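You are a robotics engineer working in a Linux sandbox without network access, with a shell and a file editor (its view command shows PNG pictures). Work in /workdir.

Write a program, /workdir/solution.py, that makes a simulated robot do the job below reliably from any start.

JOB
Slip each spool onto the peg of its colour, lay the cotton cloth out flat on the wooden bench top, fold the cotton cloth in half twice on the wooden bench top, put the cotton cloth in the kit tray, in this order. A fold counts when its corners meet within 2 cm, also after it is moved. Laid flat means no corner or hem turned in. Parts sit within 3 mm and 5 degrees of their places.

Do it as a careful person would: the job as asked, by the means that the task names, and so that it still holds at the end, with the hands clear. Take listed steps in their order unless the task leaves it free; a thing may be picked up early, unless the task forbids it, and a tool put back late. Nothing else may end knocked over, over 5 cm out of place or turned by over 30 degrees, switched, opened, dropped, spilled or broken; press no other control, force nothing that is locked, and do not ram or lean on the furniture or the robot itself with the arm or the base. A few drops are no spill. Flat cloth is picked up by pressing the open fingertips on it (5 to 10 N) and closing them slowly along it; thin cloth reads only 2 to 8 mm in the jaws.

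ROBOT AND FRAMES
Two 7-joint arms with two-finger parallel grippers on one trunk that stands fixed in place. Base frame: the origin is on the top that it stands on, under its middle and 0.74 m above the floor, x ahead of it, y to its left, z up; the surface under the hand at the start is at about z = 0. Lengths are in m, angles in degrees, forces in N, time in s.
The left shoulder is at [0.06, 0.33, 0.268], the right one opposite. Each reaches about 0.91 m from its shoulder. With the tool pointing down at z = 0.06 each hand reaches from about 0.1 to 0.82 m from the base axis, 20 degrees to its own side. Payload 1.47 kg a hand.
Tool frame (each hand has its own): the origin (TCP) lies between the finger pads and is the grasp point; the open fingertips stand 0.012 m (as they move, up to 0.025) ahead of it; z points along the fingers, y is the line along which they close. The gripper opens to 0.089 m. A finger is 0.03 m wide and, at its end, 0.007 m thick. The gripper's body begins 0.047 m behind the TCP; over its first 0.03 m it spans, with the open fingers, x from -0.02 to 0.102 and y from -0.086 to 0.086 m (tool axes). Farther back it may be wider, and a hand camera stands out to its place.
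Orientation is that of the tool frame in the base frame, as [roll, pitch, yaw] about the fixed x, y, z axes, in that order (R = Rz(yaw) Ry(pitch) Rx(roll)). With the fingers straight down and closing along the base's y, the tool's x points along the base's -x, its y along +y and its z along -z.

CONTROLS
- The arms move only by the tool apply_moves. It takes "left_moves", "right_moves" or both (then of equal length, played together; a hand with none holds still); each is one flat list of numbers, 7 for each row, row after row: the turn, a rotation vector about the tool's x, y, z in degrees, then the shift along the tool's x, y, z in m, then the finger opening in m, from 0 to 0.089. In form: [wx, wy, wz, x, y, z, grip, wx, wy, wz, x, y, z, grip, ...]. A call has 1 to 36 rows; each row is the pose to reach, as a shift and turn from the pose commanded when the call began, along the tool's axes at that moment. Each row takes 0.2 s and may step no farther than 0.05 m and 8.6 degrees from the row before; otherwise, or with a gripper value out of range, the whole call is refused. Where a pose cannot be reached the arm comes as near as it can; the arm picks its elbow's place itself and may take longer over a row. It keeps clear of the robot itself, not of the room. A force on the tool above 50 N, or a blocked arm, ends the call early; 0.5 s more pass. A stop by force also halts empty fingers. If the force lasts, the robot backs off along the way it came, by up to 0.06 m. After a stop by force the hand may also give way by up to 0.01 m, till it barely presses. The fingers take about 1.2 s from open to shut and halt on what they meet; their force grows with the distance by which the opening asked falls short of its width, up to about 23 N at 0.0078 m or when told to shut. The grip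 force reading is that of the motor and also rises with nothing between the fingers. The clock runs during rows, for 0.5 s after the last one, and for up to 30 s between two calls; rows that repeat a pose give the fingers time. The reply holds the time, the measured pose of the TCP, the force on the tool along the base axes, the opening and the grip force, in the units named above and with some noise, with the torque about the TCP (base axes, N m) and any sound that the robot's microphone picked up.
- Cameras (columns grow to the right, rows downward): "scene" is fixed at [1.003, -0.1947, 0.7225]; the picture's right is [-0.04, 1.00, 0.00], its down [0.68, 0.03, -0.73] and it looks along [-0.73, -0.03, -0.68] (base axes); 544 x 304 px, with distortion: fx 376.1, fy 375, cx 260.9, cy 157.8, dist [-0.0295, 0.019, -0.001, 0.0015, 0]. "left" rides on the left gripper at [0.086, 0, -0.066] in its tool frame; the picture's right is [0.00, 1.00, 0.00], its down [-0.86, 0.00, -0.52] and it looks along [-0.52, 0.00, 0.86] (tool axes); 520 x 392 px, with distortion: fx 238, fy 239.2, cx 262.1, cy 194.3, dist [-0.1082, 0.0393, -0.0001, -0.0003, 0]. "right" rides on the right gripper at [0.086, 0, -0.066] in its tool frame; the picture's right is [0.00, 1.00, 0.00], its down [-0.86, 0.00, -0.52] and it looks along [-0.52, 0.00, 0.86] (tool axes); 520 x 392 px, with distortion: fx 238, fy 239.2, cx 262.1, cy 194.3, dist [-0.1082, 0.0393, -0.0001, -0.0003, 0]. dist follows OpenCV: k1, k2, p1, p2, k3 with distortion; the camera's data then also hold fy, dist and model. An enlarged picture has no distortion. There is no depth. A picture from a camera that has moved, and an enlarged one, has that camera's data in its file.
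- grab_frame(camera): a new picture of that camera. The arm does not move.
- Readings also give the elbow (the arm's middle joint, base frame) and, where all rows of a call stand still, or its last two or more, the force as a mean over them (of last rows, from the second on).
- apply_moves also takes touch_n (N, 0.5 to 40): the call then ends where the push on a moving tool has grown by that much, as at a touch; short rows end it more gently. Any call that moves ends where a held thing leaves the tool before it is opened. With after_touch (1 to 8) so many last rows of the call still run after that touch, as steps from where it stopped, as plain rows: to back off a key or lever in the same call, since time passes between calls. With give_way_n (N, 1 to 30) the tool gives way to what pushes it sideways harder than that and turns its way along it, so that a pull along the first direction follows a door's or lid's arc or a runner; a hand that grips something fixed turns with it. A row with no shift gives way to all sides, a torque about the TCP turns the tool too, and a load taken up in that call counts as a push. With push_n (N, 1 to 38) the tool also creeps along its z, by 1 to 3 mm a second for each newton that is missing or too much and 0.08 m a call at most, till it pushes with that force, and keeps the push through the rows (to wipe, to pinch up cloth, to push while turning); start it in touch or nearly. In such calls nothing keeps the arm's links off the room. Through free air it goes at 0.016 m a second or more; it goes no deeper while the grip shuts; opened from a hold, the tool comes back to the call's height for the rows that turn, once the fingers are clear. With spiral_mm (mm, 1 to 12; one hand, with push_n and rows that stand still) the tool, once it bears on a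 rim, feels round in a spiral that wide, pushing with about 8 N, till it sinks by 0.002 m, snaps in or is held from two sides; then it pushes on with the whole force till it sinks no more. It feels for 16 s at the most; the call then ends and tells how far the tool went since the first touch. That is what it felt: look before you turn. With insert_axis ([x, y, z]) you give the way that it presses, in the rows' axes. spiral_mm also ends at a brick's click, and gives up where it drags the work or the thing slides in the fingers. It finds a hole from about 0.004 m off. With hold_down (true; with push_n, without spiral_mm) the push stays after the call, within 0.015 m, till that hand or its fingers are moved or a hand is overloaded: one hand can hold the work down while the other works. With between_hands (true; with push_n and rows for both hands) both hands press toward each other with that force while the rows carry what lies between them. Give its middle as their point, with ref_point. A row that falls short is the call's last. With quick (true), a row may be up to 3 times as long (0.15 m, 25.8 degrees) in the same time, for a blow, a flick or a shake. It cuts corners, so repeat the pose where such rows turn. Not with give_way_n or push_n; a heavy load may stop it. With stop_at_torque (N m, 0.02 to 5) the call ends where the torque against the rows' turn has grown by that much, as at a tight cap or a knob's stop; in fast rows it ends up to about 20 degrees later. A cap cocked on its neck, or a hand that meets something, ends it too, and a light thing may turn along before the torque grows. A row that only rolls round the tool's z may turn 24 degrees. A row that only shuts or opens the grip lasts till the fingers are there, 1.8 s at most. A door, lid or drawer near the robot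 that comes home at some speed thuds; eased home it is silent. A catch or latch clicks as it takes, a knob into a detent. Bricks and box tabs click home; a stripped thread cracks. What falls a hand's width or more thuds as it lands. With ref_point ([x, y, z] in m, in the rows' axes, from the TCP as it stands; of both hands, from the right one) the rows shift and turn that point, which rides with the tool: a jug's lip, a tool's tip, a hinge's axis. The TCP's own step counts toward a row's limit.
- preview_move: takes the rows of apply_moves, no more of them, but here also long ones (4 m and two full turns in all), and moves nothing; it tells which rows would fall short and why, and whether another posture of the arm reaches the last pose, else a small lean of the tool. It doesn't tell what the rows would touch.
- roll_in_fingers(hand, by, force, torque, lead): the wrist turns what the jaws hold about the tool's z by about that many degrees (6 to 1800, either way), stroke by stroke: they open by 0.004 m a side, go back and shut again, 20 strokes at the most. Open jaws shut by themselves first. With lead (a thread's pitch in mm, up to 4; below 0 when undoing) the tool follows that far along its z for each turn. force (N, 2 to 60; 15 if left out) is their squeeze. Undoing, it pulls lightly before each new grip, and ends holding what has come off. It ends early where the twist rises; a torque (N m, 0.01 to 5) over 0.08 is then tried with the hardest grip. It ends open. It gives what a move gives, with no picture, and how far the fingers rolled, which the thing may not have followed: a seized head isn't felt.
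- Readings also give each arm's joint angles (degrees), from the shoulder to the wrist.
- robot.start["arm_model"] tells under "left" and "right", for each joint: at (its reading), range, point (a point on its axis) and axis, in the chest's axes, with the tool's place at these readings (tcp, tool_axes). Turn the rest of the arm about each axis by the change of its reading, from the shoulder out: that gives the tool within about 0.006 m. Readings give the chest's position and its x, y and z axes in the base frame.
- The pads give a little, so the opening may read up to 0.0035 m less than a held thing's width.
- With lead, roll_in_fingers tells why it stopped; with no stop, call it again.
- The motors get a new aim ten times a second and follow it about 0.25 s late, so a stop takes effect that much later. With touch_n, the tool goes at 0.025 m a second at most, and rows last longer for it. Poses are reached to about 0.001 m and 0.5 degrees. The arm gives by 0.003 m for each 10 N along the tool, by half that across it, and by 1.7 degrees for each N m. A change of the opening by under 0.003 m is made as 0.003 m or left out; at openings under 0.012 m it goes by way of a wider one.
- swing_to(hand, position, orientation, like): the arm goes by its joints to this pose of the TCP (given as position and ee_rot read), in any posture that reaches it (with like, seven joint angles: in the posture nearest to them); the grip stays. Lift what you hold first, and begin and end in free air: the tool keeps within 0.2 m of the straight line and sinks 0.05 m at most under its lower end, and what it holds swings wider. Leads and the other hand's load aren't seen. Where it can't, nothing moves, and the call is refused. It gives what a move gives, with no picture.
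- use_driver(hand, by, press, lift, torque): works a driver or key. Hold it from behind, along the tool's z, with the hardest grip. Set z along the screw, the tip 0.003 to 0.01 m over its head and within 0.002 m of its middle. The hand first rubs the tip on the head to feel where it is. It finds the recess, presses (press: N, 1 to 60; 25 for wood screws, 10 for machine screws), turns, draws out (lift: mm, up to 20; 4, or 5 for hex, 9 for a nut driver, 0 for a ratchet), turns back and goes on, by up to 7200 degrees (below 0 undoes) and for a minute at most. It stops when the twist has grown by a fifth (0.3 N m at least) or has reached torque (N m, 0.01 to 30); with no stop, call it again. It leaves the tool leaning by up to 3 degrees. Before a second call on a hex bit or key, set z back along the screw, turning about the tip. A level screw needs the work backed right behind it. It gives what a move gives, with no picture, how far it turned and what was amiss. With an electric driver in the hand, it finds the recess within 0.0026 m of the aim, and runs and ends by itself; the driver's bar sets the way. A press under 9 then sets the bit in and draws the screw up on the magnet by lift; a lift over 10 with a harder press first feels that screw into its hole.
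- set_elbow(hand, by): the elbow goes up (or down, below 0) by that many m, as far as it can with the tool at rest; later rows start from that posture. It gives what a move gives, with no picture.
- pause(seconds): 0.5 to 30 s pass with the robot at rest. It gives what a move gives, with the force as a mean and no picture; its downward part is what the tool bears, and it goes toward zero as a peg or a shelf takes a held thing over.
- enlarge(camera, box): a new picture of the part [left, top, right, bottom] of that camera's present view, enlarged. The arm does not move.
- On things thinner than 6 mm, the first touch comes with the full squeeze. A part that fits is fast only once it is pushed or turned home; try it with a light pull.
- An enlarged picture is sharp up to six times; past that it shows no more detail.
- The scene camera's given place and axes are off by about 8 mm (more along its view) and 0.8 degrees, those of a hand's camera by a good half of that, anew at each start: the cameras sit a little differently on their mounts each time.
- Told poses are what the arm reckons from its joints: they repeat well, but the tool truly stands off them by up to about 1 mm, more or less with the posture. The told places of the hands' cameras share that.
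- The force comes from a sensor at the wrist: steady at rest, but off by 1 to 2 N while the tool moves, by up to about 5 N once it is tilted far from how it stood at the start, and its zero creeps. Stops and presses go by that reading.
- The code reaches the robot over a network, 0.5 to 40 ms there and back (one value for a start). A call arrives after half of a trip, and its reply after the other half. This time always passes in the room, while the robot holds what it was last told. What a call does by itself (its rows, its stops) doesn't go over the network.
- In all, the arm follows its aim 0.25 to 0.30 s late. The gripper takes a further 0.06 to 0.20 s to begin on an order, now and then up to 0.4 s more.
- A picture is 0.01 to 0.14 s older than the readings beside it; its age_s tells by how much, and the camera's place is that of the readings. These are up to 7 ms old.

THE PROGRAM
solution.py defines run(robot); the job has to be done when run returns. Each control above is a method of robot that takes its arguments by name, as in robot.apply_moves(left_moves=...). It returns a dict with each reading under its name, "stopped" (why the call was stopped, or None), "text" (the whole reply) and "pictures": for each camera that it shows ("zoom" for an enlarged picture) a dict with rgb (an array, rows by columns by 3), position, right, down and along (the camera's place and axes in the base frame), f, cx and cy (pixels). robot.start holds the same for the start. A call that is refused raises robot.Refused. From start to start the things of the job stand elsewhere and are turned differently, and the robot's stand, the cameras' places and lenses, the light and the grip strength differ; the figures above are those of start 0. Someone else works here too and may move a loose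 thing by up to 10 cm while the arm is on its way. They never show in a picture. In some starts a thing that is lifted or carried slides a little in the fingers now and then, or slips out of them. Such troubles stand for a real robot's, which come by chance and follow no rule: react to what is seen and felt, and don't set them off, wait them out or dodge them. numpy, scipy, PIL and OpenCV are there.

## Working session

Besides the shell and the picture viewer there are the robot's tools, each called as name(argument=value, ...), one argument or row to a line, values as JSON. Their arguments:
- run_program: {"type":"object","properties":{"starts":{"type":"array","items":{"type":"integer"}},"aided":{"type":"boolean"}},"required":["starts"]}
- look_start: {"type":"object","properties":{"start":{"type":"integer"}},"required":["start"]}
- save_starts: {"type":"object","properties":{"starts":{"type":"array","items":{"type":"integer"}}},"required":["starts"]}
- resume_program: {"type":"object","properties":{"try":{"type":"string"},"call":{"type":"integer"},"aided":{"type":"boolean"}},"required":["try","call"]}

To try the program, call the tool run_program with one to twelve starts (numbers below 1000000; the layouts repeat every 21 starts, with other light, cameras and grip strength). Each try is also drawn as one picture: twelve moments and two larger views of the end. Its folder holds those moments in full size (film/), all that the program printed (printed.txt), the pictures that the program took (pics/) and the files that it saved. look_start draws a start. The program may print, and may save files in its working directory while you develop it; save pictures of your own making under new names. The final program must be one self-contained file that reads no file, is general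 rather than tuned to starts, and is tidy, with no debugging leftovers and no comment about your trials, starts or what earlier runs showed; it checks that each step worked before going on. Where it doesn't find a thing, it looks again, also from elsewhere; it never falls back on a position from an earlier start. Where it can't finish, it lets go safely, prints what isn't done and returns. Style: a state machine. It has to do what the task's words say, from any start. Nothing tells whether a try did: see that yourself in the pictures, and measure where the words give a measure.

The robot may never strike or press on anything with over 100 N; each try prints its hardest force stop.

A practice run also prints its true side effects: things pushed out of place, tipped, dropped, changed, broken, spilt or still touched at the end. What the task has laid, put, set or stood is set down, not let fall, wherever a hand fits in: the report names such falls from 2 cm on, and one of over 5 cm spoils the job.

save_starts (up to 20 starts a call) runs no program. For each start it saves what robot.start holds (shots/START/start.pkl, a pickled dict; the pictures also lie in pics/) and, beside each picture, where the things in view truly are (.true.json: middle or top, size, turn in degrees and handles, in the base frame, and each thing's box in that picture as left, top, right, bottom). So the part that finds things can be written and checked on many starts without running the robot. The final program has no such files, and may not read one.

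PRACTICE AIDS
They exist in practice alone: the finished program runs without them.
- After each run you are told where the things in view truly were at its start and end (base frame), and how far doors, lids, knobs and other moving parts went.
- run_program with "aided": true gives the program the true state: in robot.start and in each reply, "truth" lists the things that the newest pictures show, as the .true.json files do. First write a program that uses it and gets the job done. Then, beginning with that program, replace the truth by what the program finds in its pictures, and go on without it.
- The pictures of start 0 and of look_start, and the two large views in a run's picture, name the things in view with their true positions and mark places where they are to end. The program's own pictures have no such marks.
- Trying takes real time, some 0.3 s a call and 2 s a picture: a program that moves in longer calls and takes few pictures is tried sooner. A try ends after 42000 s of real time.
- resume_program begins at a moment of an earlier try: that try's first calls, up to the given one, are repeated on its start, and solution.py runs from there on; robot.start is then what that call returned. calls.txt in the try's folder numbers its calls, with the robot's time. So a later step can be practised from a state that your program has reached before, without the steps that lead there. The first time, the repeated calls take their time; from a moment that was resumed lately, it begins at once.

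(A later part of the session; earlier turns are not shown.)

```bash
cd /workdir; cat src/h_folds.py
```

```text
# ---------------------------------------------------------------- folding and stowing

def ends_of(corners):
    """The rear and the front corners of a rectangle, each as a dict by hand."""
    pairs = min((np.roll(corners, k, axis=0) for k in range(4)), key=lambda c: unit(c[0] + c[1] - c[2] - c[3])[0]).reshape(2, 2, 2)
    return [dict(zip(('right', 'left'), sorted(pair, key=lambda corner: corner[1]))) for pair in pairs]


def sideways(tips, z, heading=90, tilt=52, roll=0, toe=0, **more):
    """Waypoints for tilted hands that point at each other, `heading` running from the right one to the left one.

    Without roll, one finger of each lies above the other, and the cameras are on the side where the held cloth trails.
    Tilt and toe may be given for each hand.
    """
    ways = {}
    for h, tilt, toe in zip(HANDS, np.broadcast_to(tilt, 2), np.broadcast_to(toe, 2)):
        yaw, lean = heading - 90 - SIDE[h] * (roll + toe), tilt * towards(heading - 90 - SIDE[h] * (90 + toe))
        ways[h] = dict(p=[*tips[h], z] - finger_reach(0) * tool_axes(yaw, *lean)[:, 2], yaw=yaw, lean=lean, **more)
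    return ways


def held(span, setting, **more):
    """Waypoints for hands that hold an edge of the cloth between them: its middle, its heading, the roll, two tilts and two toes."""
    x, y, z, heading, roll, *angles = setting
    tips = {h: [x, y] + SIDE[h] * towards(heading) * span / 2 for h in HANDS}
    return sideways(tips, z, heading, angles[:2], roll, angles[2:], grip=0.0, **more)


class Brink:
    """Layers of cloth stay in register if they are clamped by their faces, so their end is slid out over the bench's front edge."""
    FINGER_LINE = 0.021
    DEEP = 0.022
    TOE = 6
    JAWS, JAMMED = 0.08, 0.006

    def __init__(self, rig, place, fingers):
        self.rig, self.place, self.fingers = rig, place, fingers
        self.sides = dict.fromkeys(HANDS, 0.0)

    def stick_out(self, corner):
        return corner[0] - self.rig.front

    @staticmethod
    def wanted(length):
        """How far a cloth folded to this length is to stick out. Of four layers, the shortest ends further back than of two."""
        return 0.025 if length > 0.75 * SIZE else 0.028

    def ends(self, corners, length):
        """The rear and front corners of a cloth of about this length. Those that droop over the edge are placed as if they did not."""
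        rear, front = ends_of(corners)
        for h in HANDS:
            seen = dist(front[h], rear[h])
            if self.stick_out(front[h]) < 0.003:
                self.sides[h] = seen
            known = self.sides[h] if abs(self.sides[h] - length) < 0.02 else length + 0.002
            front[h] = rear[h] + unit(front[h] - rear[h]) * max(seen, known)
        return rear, front

    def ready(self, rear, front, tries):
        """Whether both corners stick out far enough, and not too far. An end that stays slanted is accepted after a few tries."""
        errors = [self.stick_out(front[h]) - self.wanted(dist(front[h], rear[h])) for h in HANDS]
        return min(errors) > -0.005 - 0.001 * tries and max(errors) < 0.007 + 0.005 * tries

    def ideal(self, lane, length):
        """The rear and front corners of a cloth folded to this length, with its end sticking out."""
        x = self.rig.front + self.wanted(length)
        return [{h: np.array([x - back, lane + SIDE[h] * SIZE / 4]) for h in HANDS} for back in (length, 0)]

    def bring(self, rear, front):
        """Slides the folded cloth till its front end sticks out evenly."""
        end, length = middle_of(front), dist(middle_of(front), middle_of(rear))
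        run = unit(end - middle_of(rear) + length * perp(unit(front['right'] - front['left'])))
        out, inset = self.stick_out(end), max(0.065, self.stick_out(end) + 0.035)
        spot = end - inset * run
        slant = abs((front['left'] - front['right']) @ run)
        shift = self.wanted(length) + max(slant / 2 - 0.003, 0) - out + inset * (run[0] - 1)
        for hand, yaw in itertools.product(HANDS[::-1], (180, 90, 270)):
            way = dict(tip=[*spot, 0.012], yaw=yaw + bearing(run), lean=(0, 0), grip=OPEN)
            if self.fingers.slide({hand: way}, {hand: [dict(by=[shift, 0, 0], yaw=yaw, step=0.006, rows=4)]}):
                self.place.cloth_at = self.place.cloth_at + [shift, 0]
                return
        raise Trouble('the end of the cloth is out of reach')

    def tips(self, front):
        return {h: np.array([self.rig.front + self.FINGER_LINE, front[h][1] - SIDE[h] * self.DEEP]) for h in HANDS}

    def stages(self, front):
        """The waypoints for clamping these corners: hover, slip the fingers over them, shut.

        Reach permitting, the fingers go in further at first, so that the lower ones rise straight up and unbend a corner that droops.
        """
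        def at(out, aside, z, grip=self.JAWS, **more):
            return sideways({h: tips[h] + [out, SIDE[h] * max(aside, inmost[h])] for h in HANDS}, z, toe=self.TOE, grip=grip, **more)

        tips = self.tips(front)
        inmost = {h: min(1.4 * self.place.strain(h, tips[h], 0, 0.782) - 0.022, 0) for h in HANDS}
        enter = in_turn(at(0.015, 0.035, -0.01), at(0.003, 0.028, -0.01, step=0.01), at(0.003, -0.022, -0.01, step=0.013))
        return at(0.025, 0.04, 0.073), enter, in_turn(at(0, 0, 0.003, 0.03, rows=6), at(0, 0, 0.003, 0.0))

    def clamp(self, front, *stages):
        """Clamps these corners, if the stages can follow. Returns whether it did."""
        rig = self.rig
        hover, enter, shut = self.stages(front)
        if not rig.reach(hover, enter, shut, *stages):
            return False
        try:
            rig.go(enter, touch_n=12)
            self.fingers.carry(shut)
            if max(map(rig.width, HANDS)) > self.JAMMED:
                raise Trouble('a corner is doubled up between the fingers')
        except Trouble:
            rig.move({h: [dict(grip=self.JAWS), enter[h][0], hover[h]] for h in HANDS})
            raise
        return True

    def allows(self, front, *stages):
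        hover, *more = self.stages(front)
        state = self.rig.stance(hover)
        return bool(state and self.rig.can(*more, *stages, state=state))

    @staticmethod
    def release(heading, out, up):
        """Opens the fingers and draws the lower ones out from under the cloth."""
        return {h: [dict(grip=0.018), dict(by=[*(out * SIDE[h] * towards(heading)), up], step=0.01), dict(by=[0, 0, 0.065])] for h in HANDS}


class Folding:
    """The two folds."""
    DRAW_DOWN = [(0.235, 0.195, 0), (0.145, 0.168, 0), (0.085, 0.125, 3), (0.015, 0.048, 10), (0, 0.028, 10)]
    TURN_OVER = [(0.003, 0.012), (0.06, 0.024), (0.2, 0.065), (0.35, 0.114), (0.5, 0.162),
                 (0.56, 0.162), (0.7, 0.117), (0.82, 0.079), (0.94, 0.04), (1, 0.0195)]
    SLUMP = 0.004

    def __init__(self, rig, place, fingers, brink):
        self.rig, self.place, self.fingers, self.brink = rig, place, fingers, brink

    def first(self, corners):
        """Pinches the cloth up along its middle line and draws the hanging halves onto the bench, to lie square to its front edge.

        If it can be done, the front half goes underneath: its corners curl downwards and so do not catch on the bench.
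        """
        rig, fingers = self.rig, self.fingers
        middles = (corners + np.roll(corners, 1, axis=0)) / 2
        lines = sorted(((middles[k], middles[k - 2]) for k in range(4)), key=lambda ends: (ends[0] - ends[1]) @ [1, -2])
        lanes = list(itertools.islice(filter(self.workable, self.place.lanes(SIZE + 0.012, SIZE / 4 + 0.01)), 3))
        off = both(dict(grip=0.02), dict(by=[0, 0.035, 0.008], rows=3), dict(z=0.12, lean=(0, 0), ease=True))
        for left, right in lines[:3]:
            across, middle, span = unit(left - right), (left + right) / 2, dist(left, right) - 0.032
            heading = bearing(across) % 360
            stances = fingers.stances({h: fingers.grips(h, middle + SIDE[h] * across * span / 2, heading + 90, 0.045) for h in HANDS})
            for slant, lane, ways in itertools.product((0, 25, 35), lanes, stances):
                centre = np.array([rig.front - 0.012 - SIZE / 2, lane])
                lift, lay = self.draw_down(middle, heading, span - 0.003, {h: ways[h]['yaw'] - heading for h in HANDS}, centre, slant)
                if rig.reach(fingers.hover(ways), fingers.descent(ways), lift, lay, off):
                    fingers.pinch(ways, {h: -0.004 * SIDE[h] * across for h in HANDS})
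                    fingers.carry(lift)
                    fingers.carry(lay)
                    rig.move(off)
                    self.place.cloth_at = centre
                    return
        raise Trouble('there is no way to make the first fold')

    def draw_down(self, middle, heading, span, yaws, centre, slant):
        """One stage that lifts the middle line and turns it square to the front edge, and one that lays the halves down to the left.

        With a slant, the left hand keeps its wrist away from the right arm.
        """
        def at(to_go):
            return centre + [0, SIZE / 4 - 0.01 - to_go]

        start, top = at(self.DRAW_DOWN[0][0]), self.DRAW_DOWN[0][1] + 0.015
        lift = [abreast(middle + (start - middle) * share ** 2, heading + (180 - heading) * share, span, top, yaws, grip=0.0, step=0.028, ease=True)
                for share in np.linspace(0, 1, 2 + int(abs(180 - heading) / 15))]
        lay = [abreast(at(to_go), 180, span, z, yaws, lean=(0, -lean), step=0.022, ease=True, rows=1 if k else 5)
               for k, (to_go, z, lean) in enumerate(self.DRAW_DOWN)]
        for step in lift[1:] + lay[:-2] if slant else ():
            step['left']['lean'] = 0, -slant
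        return in_turn(*lift), in_turn(*lay)

    def workable(self, lane):
        """Whether the second fold can be made in this lane, even if the cloth lies a little off."""
        ends = (self.brink.ideal(lane + off, SIZE + 0.008) for off in (-0.012, 0.012))
        return all(any(self.brink.allows(front, *stages) for stages in self.turn_overs(rear, front)) for rear, front in ends)

    def turn_overs(self, rear, front):
        """Ways to turn the clamped end over onto the rear end and let go of it."""
        brink = self.brink
        first = brink.tips(front)
        last = {h: rear[h] + [brink.stick_out(front[h]) - brink.FINGER_LINE, -SIDE[h] * (brink.DEEP + 0.003)] for h in HANDS}
        for bulge, tilt in itertools.product((12, 0), (48, 42, 36)):
            path = [sideways({h: first[h] + k * (last[h] - first[h]) for h in HANDS}, z, tilt=52 + bulge * np.sin(np.pi * k) + (tilt - 52) * k,
                             roll=180 * k, toe=brink.TOE * (1 - k), grip=0.0, step=0.018) for k, z in self.TURN_OVER]
            yield in_turn(*path), brink.release(90, 0.035, 0.013)

    def dragged(self, corner):
        """How far forward this corner of the lower half has been dragged, as the right hand sees it shortly before landing."""
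        return np.clip(rear_edge(self.place.eyes.wide('right'), corner) - corner[0], 0.0, 0.022)

    def second(self, rear, front):
        for path, release in self.turn_overs(rear, front):
            if self.brink.clamp(front, path, release):
                self.fingers.carry({h: own[:-2] for h, own in path.items()})
                landings = [{h: [dict(way, by=[shift, 0, 0]) for way in own[-2:]] for h, own in path.items()}
                            for shift in (self.SLUMP + self.dragged(rear['right']), self.SLUMP, 0)]
                self.fingers.carry(next((landing for landing in landings if self.rig.can(landing, release)), landings[-1]))
                self.rig.move(release)
                self.place.cloth_at = middle_of(rear) + [SIZE / 4, 0]
                return
        raise Trouble('there is no way to make the second fold')


class Stowing:
    """Turns the folded cloth so that its open end sticks out, clamps all layers there, and lays it in the tray."""
    LIFT = [(0.001, 0.012, 0, 52, Brink.TOE), (0.01, 0.024, 8, 52, Brink.TOE), (0.08, 0.11, 50, 58, 0), (0.15, 0.19, 90, 60, 0)]
    LAY = [(0.19, 0.24), (0.19, 0.18), (0.15, 0.135), (0.1, 0.1), (0.05, 0.065), (0.015, 0.04), (0, 0.025)]
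    LAG = 13

    def __init__(self, rig, place, fingers, brink):
        self.rig, self.place, self.fingers, self.brink = rig, place, fingers, brink

    def workable(self, lane):
        """Whether the cloth can be taken to the tray from this lane, even if it lies a little off."""
        brink = self.brink
        fronts = (brink.ideal(lane + off, SIZE / 2)[1] for off in (-0.01, 0.01))
        return all(brink.allows(front) and any(brink.allows(front, *stages) for stages in self.journeys(front)) for front in fronts)

    def turn_round(self, rear, front):
        rig, centre = self.rig, (middle_of(rear) + middle_of(front)) / 2
        askew = bearing(middle_of(front) - middle_of(rear))
        for lane in filter(self.workable, self.place.lanes(SIZE / 2 + 0.012, SIZE / 4 + 0.01, centre[1])[:10]):
            pivot = np.array([rig.front - 0.155, self.place.lanes(0.29, 0.13, lane)[0]])
            end = np.array([rig.front - SIZE / 4 - 0.005, lane])
            for hand, sense in itertools.product(HANDS[::-1], (1, -1)):
                yaw = 90 * round(rig.arm[hand].azimuth(pivot) / 90) + 180 - 90 * sense
                way = dict(tip=[*centre, 0.014], yaw=yaw + askew, lean=(0, 0), grip=OPEN)
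                path = [dict(by=[*(pivot - centre), 0], yaw=yaw, step=0.009), *(dict(yaw=yaw + sense * (turn + self.LAG), rows=10) for turn in (55, 118, 180)),
                        dict(by=[*(end - pivot), 0], step=0.008)]
                if self.fingers.slide({hand: way}, {hand: path}):
                    self.place.cloth_at = end
                    return
        raise Trouble('there is no way to turn the folded cloth round')

    def layings(self, span):
        """Ways to lay the hanging cloth in the large compartment, as the first and the last setting of the hands.

        The squarest and most central come first; the later ones leave the right hand more room.
        """
        rig, tray, (run, height) = self.rig, self.place.tray, self.LAY[0]
        square = (bearing(tray.along) - 45) % 90 + 45
        headings = sorted((abs(askew) / 6 + abs(axis + askew - 90) / 30, axis + askew)
                          for axis in (square - 90, square, square + 90) for askew in (0, 8, -8, 15, -15))
        bays = tray.bay + np.array([[0, 0], [0.016, -0.008], [-0.008, -0.018], [0.026, -0.016]])
        for bay, (_, heading), (roll, rolled) in itertools.product(bays, headings[:7], ((140, 180), (90, 0))):
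            start, end = (bay + (SIZE / 4 - 0.008 - to_go) * towards(heading - 90 + rolled) for to_go in (run, 0))
            lasts = (np.array([*end, self.LAY[-1][1], heading, rolled, left, right, 0, 0]) for right in (24, 32, 42) for left in (46, 34))
            for last in itertools.islice((last for last in lasts if rig.stance(held(span, last), spare=0.004)), 4):
                left, right = last[5:7]
                firsts = (np.array([*start, height, heading, roll, *angles])
                          for angles in ((left, right, 0, 0), (left, 50, 0, 20), (left, 40, 0, -25), (left, 55, 0, -45), (60, 50, 30, 20)))
                for first in itertools.islice((first for first in firsts if rig.stance(held(span, first), spare=0.01)), 2):
                    yield first, last

    def journeys(self, front):
        """Ways to carry the clamped cloth to the tray, lay it down and let go of it."""
        tips, (run, height) = self.brink.tips(front), self.LAY[0]
        (x, y), span = middle_of(tips), dist(*tips.values()) - 0.006
        lift = [[x - back, y, z, 90, roll, tilt, tilt, toe, toe] for back, z, roll, tilt, toe in self.LIFT]
        for first, last in self.layings(span):
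            top = np.array([*lift[-1][:2], height, 90, first[4], 52, 52, 0, 0])
            over = [top + np.r_[[k] * 5, [min(2 * k, 1)] * 4] * (first - top) for k in np.linspace(0, 1, 5)]
            lay = [np.insert(np.delete(last + to_go / run * (first - last), 2), 2, z) for to_go, z in self.LAY]
            yield (in_turn(*(held(span, setting, step=0.021) for setting in lift + over)),
                   in_turn(*(held(span, setting, step=0.016, rows=1 if k else 6) for k, setting in enumerate(lay))),
                   self.brink.release(last[3], 0.027, 0.027))

    def stow(self, front):
        for journey, lay, release in self.journeys(front):
            if self.brink.clamp(front, journey, lay, release):
                self.fingers.carry(journey)
                self.place.cloth_at = self.place.tray.bay
                self.fingers.carry(lay)
                self.rig.move(release)
                return
        raise Trouble('there is no way to carry the cloth to the tray')
```

```bash
cd /workdir; cat dev/expc.sh; cat dev/dryall.sh; cat src/e_bench.py; cat /tmp/x.py; cat dev/hooks.py
```

```text
#!/bin/bash
cd /workdir; (cat dev/resume.py /tmp/expC.py; echo "FOLDER='/workdir/runs/$1'; X0,X1,DEEPER,Z1,G1=$2") > /tmp/e.py; dev/build.sh dev /tmp/e.py; python3 -c "import ast;ast.parse(open('solution.py').read())"
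#!/bin/bash
cd /workdir; echo ${@:-$(seq 0 20)} | tr ' ' '\n' | xargs -P 2 -I{} sh -c 'python3 dev/dry.py {} 2>&1 | tail -3' | sort -n


# ---------------------------------------------------------------- the workplace

class Workplace:
    """The bench, the tray and the cloth as last seen, and the ways to look at them."""
    SURVEY = [(0.45, 0.4, 0.28, -70, 0), (0.45, 0.28, 0.4, 0, 12), (0.48, 0.18, 0.28, 70, 0), (0.5, 0.16, 0.17, 40, 0)]

    def __init__(self, rig):
        self.rig, self.eyes = rig, Eyes(rig)
        self.tray = self.cloth_at = None

    def tour(self, poses, aside=0.0):
        """Pictures from both hands at each of these mirrored poses. Poses that cannot be reached are tried again after the others."""
        seen = {}
        for pose in poses * 2:
            x, y, z, turn, lean = pose
            ways = {h: dict(p=[x + aside, (y + aside) * SIDE[h], z], yaw=180 + turn * SIDE[h], lean=(lean, 0), grip=OPEN, ease=True) for h in HANDS}
            if pose not in seen and self.rig.reach(ways):
                seen[pose] = {hand: self.eyes.wide(hand) for hand in HANDS}
        return {hand: [views[hand] for views in seen.values()] for hand in HANDS}

    def survey(self, aside):
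        """Finds the tray, the cloth and the edges of the bench, and how the hand cameras sit on their mounts."""
        views = self.tour(self.SURVEY, aside)
        self.tray = self._any_tray(views['left'] + views['right'])
        for hand in HANDS:
            chart = Chart([0.42, 0.3 * SIDE[hand]], [0.3, 0.55], 0.002)
            fix = calibrate(views[hand], chart, self.tray.distance(chart.points) > 0.03)
            if fix is None:
                raise Trouble(f'the {hand} camera sees too little bare wood')
            self.eyes.fix[hand] = fix
            views[hand] = [view.refixed(fix) for view in views[hand]]
        self.rig.front, self.rig.right_edge = bench_edges(views['right'], Chart([0.5, -0.5], [0.25, 0.5], 0.002))
        self.cloth_at = self._any_cloth(views['right'] + views['left'])

    def _any_tray(self, views):
        """The tray from these views, or else from a better look at where they show its coloured discs."""
        def better():
            discs = [point for view in views for point, _ in find_discs(view, view.middle(), 0.35)]
            for turn in (0, 35, -35) if discs else ():
                yield self.look(np.median(discs, axis=0), 0.3, turn=turn)

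        for view in itertools.chain(sorted(views, key=lambda view: -view.position[2])[:4], better()):
            tray = find_tray(view, view.middle(), 0.35, self.tray)
            if tray:
                return tray
        raise Trouble('the tray is not in view')

    def _any_cloth(self, views):
        seen = []
        for view in views:
            with contextlib.suppress(Trouble):
                seen.append(Cloth(view, view.middle(), 0.5))
        if not seen:
            raise Trouble('the cloth is not in view')
        return max(seen, key=lambda cloth: cloth.area).centre

    def feel_front(self):
        """Finds the front edge of the bench exactly, by touching it lightly with shut fingers."""
        rig = self.rig
        above = dict(tip=[rig.front + 0.04, -0.3, 0.06], yaw=180, lean=(6, 0), grip=0.0)
        down = {'right': at_height(above, -0.015, step=0.006)}
        if not self.alone('right', above, down):
            raise Trouble('the front edge is out of reach')
        if rig.move(down, touch_n=4):
            rig.front += 0.035
            raise Trouble('the bench reaches further than expected')
        touched = rig.move({'right': dict(by=[-0.05, 0, 0], step=0.004)}, touch_n=3)
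        x, _, z = rig.position('right')
        rig.go({'right': [dict(by=[0.02, 0, 0]), dict(z=0.1)]})
        expected, rig.front = rig.front, x - z * np.tan(np.radians(6)) - 0.0185
        if not touched or abs(rig.front - expected) > 0.012:
            raise Trouble('the front edge is not where it was expected')

    def room(self, points):
        """How far these points are from the tray, the robot's feet and the right edge of the bench."""
        posts = [np.linalg.norm(points - post, axis=-1) - 0.075 for post in [arm.base for arm in self.rig.arm.values()] + [(0, 0)]]
        return np.min([points[..., 1] - self.rig.right_edge, self.tray.distance(points), *posts], axis=0)

    def lanes(self, depth, half, wanted=-0.06):
        """Values of y at which the bench is free for `half` to each side and for `depth` from its front edge, the best first."""
        lane = Chart([self.rig.front - depth / 2, 0], [depth / 2, half], 0.01).points
        rooms = {y: self.room(lane + [0, y]).min() for y in np.arange(-0.6, 0.1, 0.015)}
        free = [y for y, room in rooms.items() if room > 0.004]
        if not free:
            raise Trouble('there is no room for the cloth on the bench')
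        return sorted(free, key=lambda y: abs(y - wanted) + 2 * max(0.035 - rooms[y], 0))

    def strain(self, hand, point, near, far):
        """How far this point is outside the ring in which the hand works easily."""
        radius = dist(point, self.rig.arm[hand].base)
        return max(near - radius, 0) + max(radius - far, 0)

    def parked(self, hand, azimuth=5):
        heading = SIDE[hand] * azimuth
        return dict(p=[*(self.rig.arm[hand].base + 0.42 * towards(heading)), 0.27], yaw=heading + 180, grip=OPEN)

    def alone(self, hand, way, *stages):
        """Takes one hand to this waypoint and parks the other clear of it and of the stages after it. Returns whether it did."""
        return any(self.rig.reach({hand: way, OTHER[hand]: self.parked(OTHER[hand], azimuth)}, *stages) for azimuth in (5, 30, 55))

    def look(self, centre, half, heading=None, turn=0, hand=None, grip=OPEN):
        """A picture from above of what lies within `half` of this place, square to `heading` if that is given."""
        hands = [hand] if hand else HANDS if centre[1] > 0.05 else HANDS[::-1]
        height = np.clip(half / 0.46, 0.25, 0.53)
        for hand, shift in itertools.product(hands, (0, 0.04, -0.04, 0.08, -0.08, 0.12, -0.12, 0.16, -0.16, 0.2, -0.2, 0.25, -0.25)):
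            yaw = self.rig.arm[hand].azimuth(centre) + 180 + turn
            if heading is not None:
                yaw += (heading - yaw + 45) % 90 - 45
            lean = (np.degrees(np.arctan2(shift, height)) - 17) * towards(yaw)
            tcp = [*(centre - shift * towards(yaw)), height] - tool_axes(yaw, *lean) @ self.eyes.mount[hand].position
            if self.alone(hand, dict(p=tcp, yaw=yaw, lean=lean, grip=grip)):
                return self.eyes.close(hand, centre, half)
        raise Trouble('no place to look from')

    def see_tray(self, hand=None, grip=OPEN, wide=False):
        for half, turn in ((0.3 if wide else 0.2, 0), (0.3, 35), (0.3, -35)):
            view = self.look(self.tray.centre, half, turn=turn, hand=hand, grip=grip)
            tray = find_tray(view, self.tray.centre, half + 0.05, self.tray)
            if tray:
                self.tray = tray
                return view
        raise Trouble('the tray is not in view')

    def mind_tray(self):
        """Keeps the hands clear of the tray and its spools, wherever the parked left hand now sees them."""
        view = self.eyes.wide('left')
        self.tray = find_tray(view, self.tray.centre, 0.3, self.tray) or self.tray
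        self.rig.things = np.vstack([Rig.POLE, self.tray.rim_balls(), self.tray.spool_balls()])

    def see_cloth(self, half=0.25, heading=None):
        """The cloth from above; where a part of it is out of sight, from elsewhere too."""
        seen = []
        for turn in (0, 0, 40, -40):
            try:
                seen.append(Cloth(self.look(self.cloth_at, half, heading, turn), self.cloth_at, half + 0.1))
            except Trouble:
                self.cloth_at, heading = self._any_cloth(sum(self.tour(self.SURVEY[:3]).values(), [])), None
                continue
            self.cloth_at, half, heading = seen[-1].centre, min(half + 0.06, 0.3), None
            if not seen[-1].cut.any():
                return seen[-1]
        if not seen:
            raise Trouble('the cloth is not in view')
        return max(seen, key=lambda cloth: cloth.area)
MAX_REAL = 4200


# ---- development hooks (not part of the final program)
import os, pickle, time, traceback
START = int(os.getcwd().split('start')[-1].split('_')[0])
_LOG = open('log.txt', 'w')
def log(*a): print(' '.join(map(str, a)).replace('np.float64', '').replace('np.', ''), file=_LOG, flush=True)
def print(*a, **k):
    import builtins
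    builtins.print(*a, **(k or dict(file=_LOG, flush=True)))
def mm(x): return np.round(np.asarray(x, float) * 1000).astype(int).tolist()
class Dev: t = 0; n = 0; truth = None; t0 = time.time(); tag = ''; job = None; why = None; cloth = None
def tcloth(): return Dev.cloth
def tspread():
    c = np.array(Dev.cloth['own_corners']); d = sorted(dist(a, b) for i, a in enumerate(c) for b in c[:i]); return mm([d[1], d[-1]])
def show(tag=''):
    c = tcloth()
    if c: log('TRUE', tag, 'call', Dev.n, mm(c['own_corners']), 'open', c['lies_open'], 'top', c['top_z'], 'spread', tspread())
_call = Rig.call
def _logged(self, control, **kw):
    r = _call(self, control, **kw)
    Dev.n += 1
    if r.get('truth'):
        Dev.truth = r['truth']; Dev.cloth = next((t for t in Dev.truth if 'cloth' in t['name'] and 'own_corners' in t), Dev.cloth)
    if 'left_position' in r and not r.get('pictures'):
        opt = ' '.join(f'{k}={v}' for k, v in kw.items() if k not in ('left_moves', 'right_moves', 'like', 'position', 'orientation', 'hand', 'insert_axis'))
        Dev.t = r['time_s']
        for h in HANDS:
            if h + '_moves' in kw or kw.get('hand') == h:
                log(f"  [{Dev.n}] t={r['time_s']} {h[0]}{' swing' * (control == 'swing_to')} p={self.position(h).round(4).tolist()} o={[round(x) for x in self.pose(h)[3:6]]} F={r[h+'_force']} w={self.width(h)} gf={r[h+'_gripper_force']} j={[round(x) for x in self.joints(h)]} {opt} {'STOP '+r['stopped'][:110] if r['stopped'] else ''}")
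        if 'spiral_mm' in kw: log('   TEXT', r.get('text', '')[-300:].replace('\n', ' '))
    return r
Rig.call = _logged
_view = Eyes._view
def _view2(self, hand, picture):
    v = _view(self, hand, picture)
    if type(self.rig.robot).__name__ != 'Fake' or os.environ.get('KEEP'):
        pickle.dump(dict(pic=picture, cam=hand, truth=Dev.truth, wood=v.wood, fix=self.fix[hand], r={k: x for k, x in self.rig.now.items() if k not in ('pictures', 'truth', 'text', 'arm_model')}), open(f"k{Dev.n:03d}_{Dev.tag}_{hand}.pkl", 'wb'))
    return v
Eyes._view = _view2
def explain(rig,balls):
    R=Arm.RADII; out={}
    D=spatial.distance.cdist(balls['left'],balls['right'])-R[:,None]-R; out['arms%s'%(tuple(int(i) for i in np.unravel_index(D.argmin(),D.shape)),)]=D.min()
    out['rack']=(np.linalg.norm(np.maximum(balls['right'][:,:2]-[rig.RACK_FRONT,rig.right_edge-0.015],0),axis=1)-R).min()
    for h,own in balls.items():
        h=h[0]; out[h+'wall']=(own[:,0]-R).min()-rig.REAR_LIMIT
        out[h+'bench']=(np.linalg.norm(np.maximum(own[Arm.PALM,::2]-[rig.front,0],0),axis=1)-R[Arm.PALM]).min()
        out[h+'sway']=rig.ELBOW_SWAY-abs((own[5,:2]-own[2,:2])@perp(unit(own[11,:2]-own[2,:2])))
        D=spatial.distance.cdist(own,rig.things[:,:3])-R[:,None]-rig.things[:,3]; i,j=np.unravel_index(D.argmin(),D.shape); out[f"{h}{i}{'pole' if j<len(Rig.POLE) else 'spool' if j>=len(rig.things)-4 else 'rim'}"]=D.min()
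        out[h+'self']=(np.linalg.norm(own[Arm.HAND,None]-own[:3],axis=2)-R[Arm.HAND,None]-R[:3]).min()+0.015
    k=min(out,key=out.get); return f'{k}{out[k]*1000:.0f}'
class Lazy:
    def __init__(s, *a): s.a = a
    def __repr__(s): return explain(*s.a)
_inv, _gap = Arm.inverse, Rig.gap
def _inv2(self, q, position, rot, **k):
    r = _inv(self, q, position, rot, **k)
    if r is None: Dev.why = f'IK{self.hand[0]}{mm(position)}{np.round(q).astype(int).tolist()}'.replace(' ', '')
    return r
def _gap2(self, balls):
    v = _gap(self, balls)
    if v < 0:
        Dev.why = Lazy(self, dict(balls))
    return v
Arm.inverse, Rig.gap = _inv2, _gap2
def _state(name):
    f = getattr(Job, name)
    def g(self):
        Dev.job = self; Dev.tag = name + (str(dict(spread=0, flat=0, puckered=0, strip=1).get(self.form, 2)) if name == 'inspect' else ''); c0 = time.process_time()
        log('STATE', name, 't', Dev.t, 'real', round(time.time() - Dev.t0))
        if name in globals().get('STOP_AT', ()) or time.time() - Dev.t0 > globals().get('MAX_REAL', 5400): return 'end'
        try:
            r = f(self)
        except Trouble as e:
            log('TROUBLE', e, [f'{x.name}:{x.lineno}' for x in traceback.extract_tb(e.__traceback__)[1:]], Dev.why); show('trouble'); raise
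        except Exception:
            log('CRASH', traceback.format_exc()); raise
        if name == 'survey':
            p = self.place; log('SURVEY', 'front', mm(self.rig.front), 'right', mm(self.rig.right_edge), 'tray', mm(p.tray.centre), 'cloth', mm(p.cloth_at), {h: (mm(x[:3]), np.degrees(x[3:]).round(2).tolist()) for h, x in p.eyes.fix.items()})
        if name == 'mount_spools': log('SPOOLS', [(mm(t['centre']), t['tilt']) for t in Dev.truth or [] if 'spool' in t['name']], 'filled', self.place.tray.filled, 'pegs', mm(list(self.place.tray.pegs.values())))
        if name == 'feel_edge': log('FRONT', round(self.rig.front, 4))
        if name == 'inspect':
            c = self.cloth; fr = c.frame()
            log('SEEN', Dev.tag, 'area', round(c.area / SIZE ** 2, 3), 'cut', int(c.cut.sum()), fr and ('corners', mm(fr[0]), 'sides', mm(np.linalg.norm(fr[0] - np.roll(fr[0], 1, 0), axis=1)), 'gaps', mm(fr[1])), '->', r); show(Dev.tag)
        if time.process_time() - c0 > 5: log('  cpu', round(time.process_time() - c0))
        return r
    setattr(Job, name, g)
for _n in Job.LIMITS: _state(_n)
def _trace(cls, name, say):
    f = getattr(cls, name)
    def g(self, *a, **k):
        try: r = f(self, *a, **k)
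        except Trouble: log(name.upper(), 'failed', say(self, None, *a, **k)); raise
        log(name.upper(), say(self, r, *a, **k)); return r
    setattr(cls, name, g)
_w = lambda s: [(s.rig.width(h), s.rig.now[h + '_gripper_force']) for h in HANDS]
_trace(Fingers, 'pinch', lambda s, r, ways, d: ({h: (mm(w['tip'][:2]), round(w['yaw']), np.round(w['lean']).tolist()) for h, w in ways.items()}, _w(s)))
_trace(Spreading, 'lay_by', lambda s, r, facing, ends: (r, facing, [(mm(ends[h].place), getattr(Dev, 'worths', {}).get(id(ends[h]), 0)) for h in HANDS], mm(s.place.cloth_at) if r else str(Dev.why)))
_trace(Spreading, 'draw', lambda s, r, c, f, t: (r, mm(c.place), round(c.clean, 2), mm(t)))
_trace(Brink, 'clamp', lambda s, r, front, *a: (r, {h: mm(x) for h, x in front.items()}, _w(s)) if r is not False else (r, Dev.why))
_trace(Folding, 'first', lambda s, r, *a: mm(s.place.cloth_at))
_trace(Stowing, 'stow', lambda s, r, *a: (mm(s.place.tray.bay), round(bearing(s.place.tray.along)), s.rig.pose('left')[3:6].round().tolist()))
_trace(Spools, 'slip_on', lambda s, r, peg, tilt: (r, np.round(peg * 1000, 1).tolist(), tilt, round(s.height(), 4)))
_share = hanging_depth
def hanging_depth(view, left, right):
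    v = _share(view, left, right); log('HANG', round(v, 3), 'span', mm(dist(left, right))); show('hang')
    pickle.dump(dict(pic=view.picture, cam='scene', truth=Dev.truth, wood=view.wood, tips=(left, right), r={}), open(f'k{Dev.n:03d}_hang_scene.pkl', 'wb')); return v
_choices = Spreading.choices
def _choices2(self, cloth):
    r = _choices(self, cloth); Dev.worths = {}
    for k, (w, a, b) in enumerate(r): Dev.worths[id(a)] = Dev.worths[id(b)] = f"{'fresh' if a.jaws < 0.045 else '#'}{k}:{w:.1f}"
    log('CHOICES', 'stale', self.stale, [(round(float(w), 1), mm(a.place), mm(b.place)) for w, a, b in r[:4]]); return r
Spreading.choices = _choices2
_trace(Spools, 'stand_up', lambda s, r, view, colour: (colour, [(mm(t['centre']), t['tilt'], t['yaw']) for t in Dev.truth or [] if 'spool' in t['name']]))
_trace(Spools, 'take_toppled', lambda s, r, spot, axis: (r, mm(spot), round(axis), s.rig.pose(s.hand)[3:6].round().tolist(), [(mm(t['centre']), t['tilt'], t['yaw']) for t in Dev.truth or [] if 'spool' in t['name'] and t['tilt'] > 5]))
_carry = Fingers.carry
def _carry2(self, ways):
    _carry(self, ways)
    if Dev.tag in ('fold_twice', 'stow') and len(ways['left']) == 2 and max(map(self.rig.width, HANDS)) > 0.005 and type(self.rig.robot).__name__ != 'Fake':
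        self.place.eyes.wide(max(HANDS, key=self.rig.width))
Fingers.carry = _carry2
_trace(Fingers, 'stroke', lambda s, r, corners, centre, pull=0.0: (r, {h: mm(c) for h, c in corners.items()}, 'pull', mm(pull), '' if r else Dev.why))
def _dragged(self, corner, f=Folding.dragged):
    r = f(self, corner); log('DRAGGED', mm(corner), round(float(r) * 1000, 1)); show('k=.82'); return r
Folding.dragged = _dragged
_carry_b = Fingers.carry
def _carry3(self, ways):
    _carry_b(self, ways)
    if Dev.tag == 'fold_twice' and len(ways['left']) == 2 and type(self.rig.robot).__name__ != 'Fake':
        self.place.eyes.wide('right'); show('clamp' if 'by' not in ways['left'][0] else 'landed')
Fingers.carry = _carry3
```

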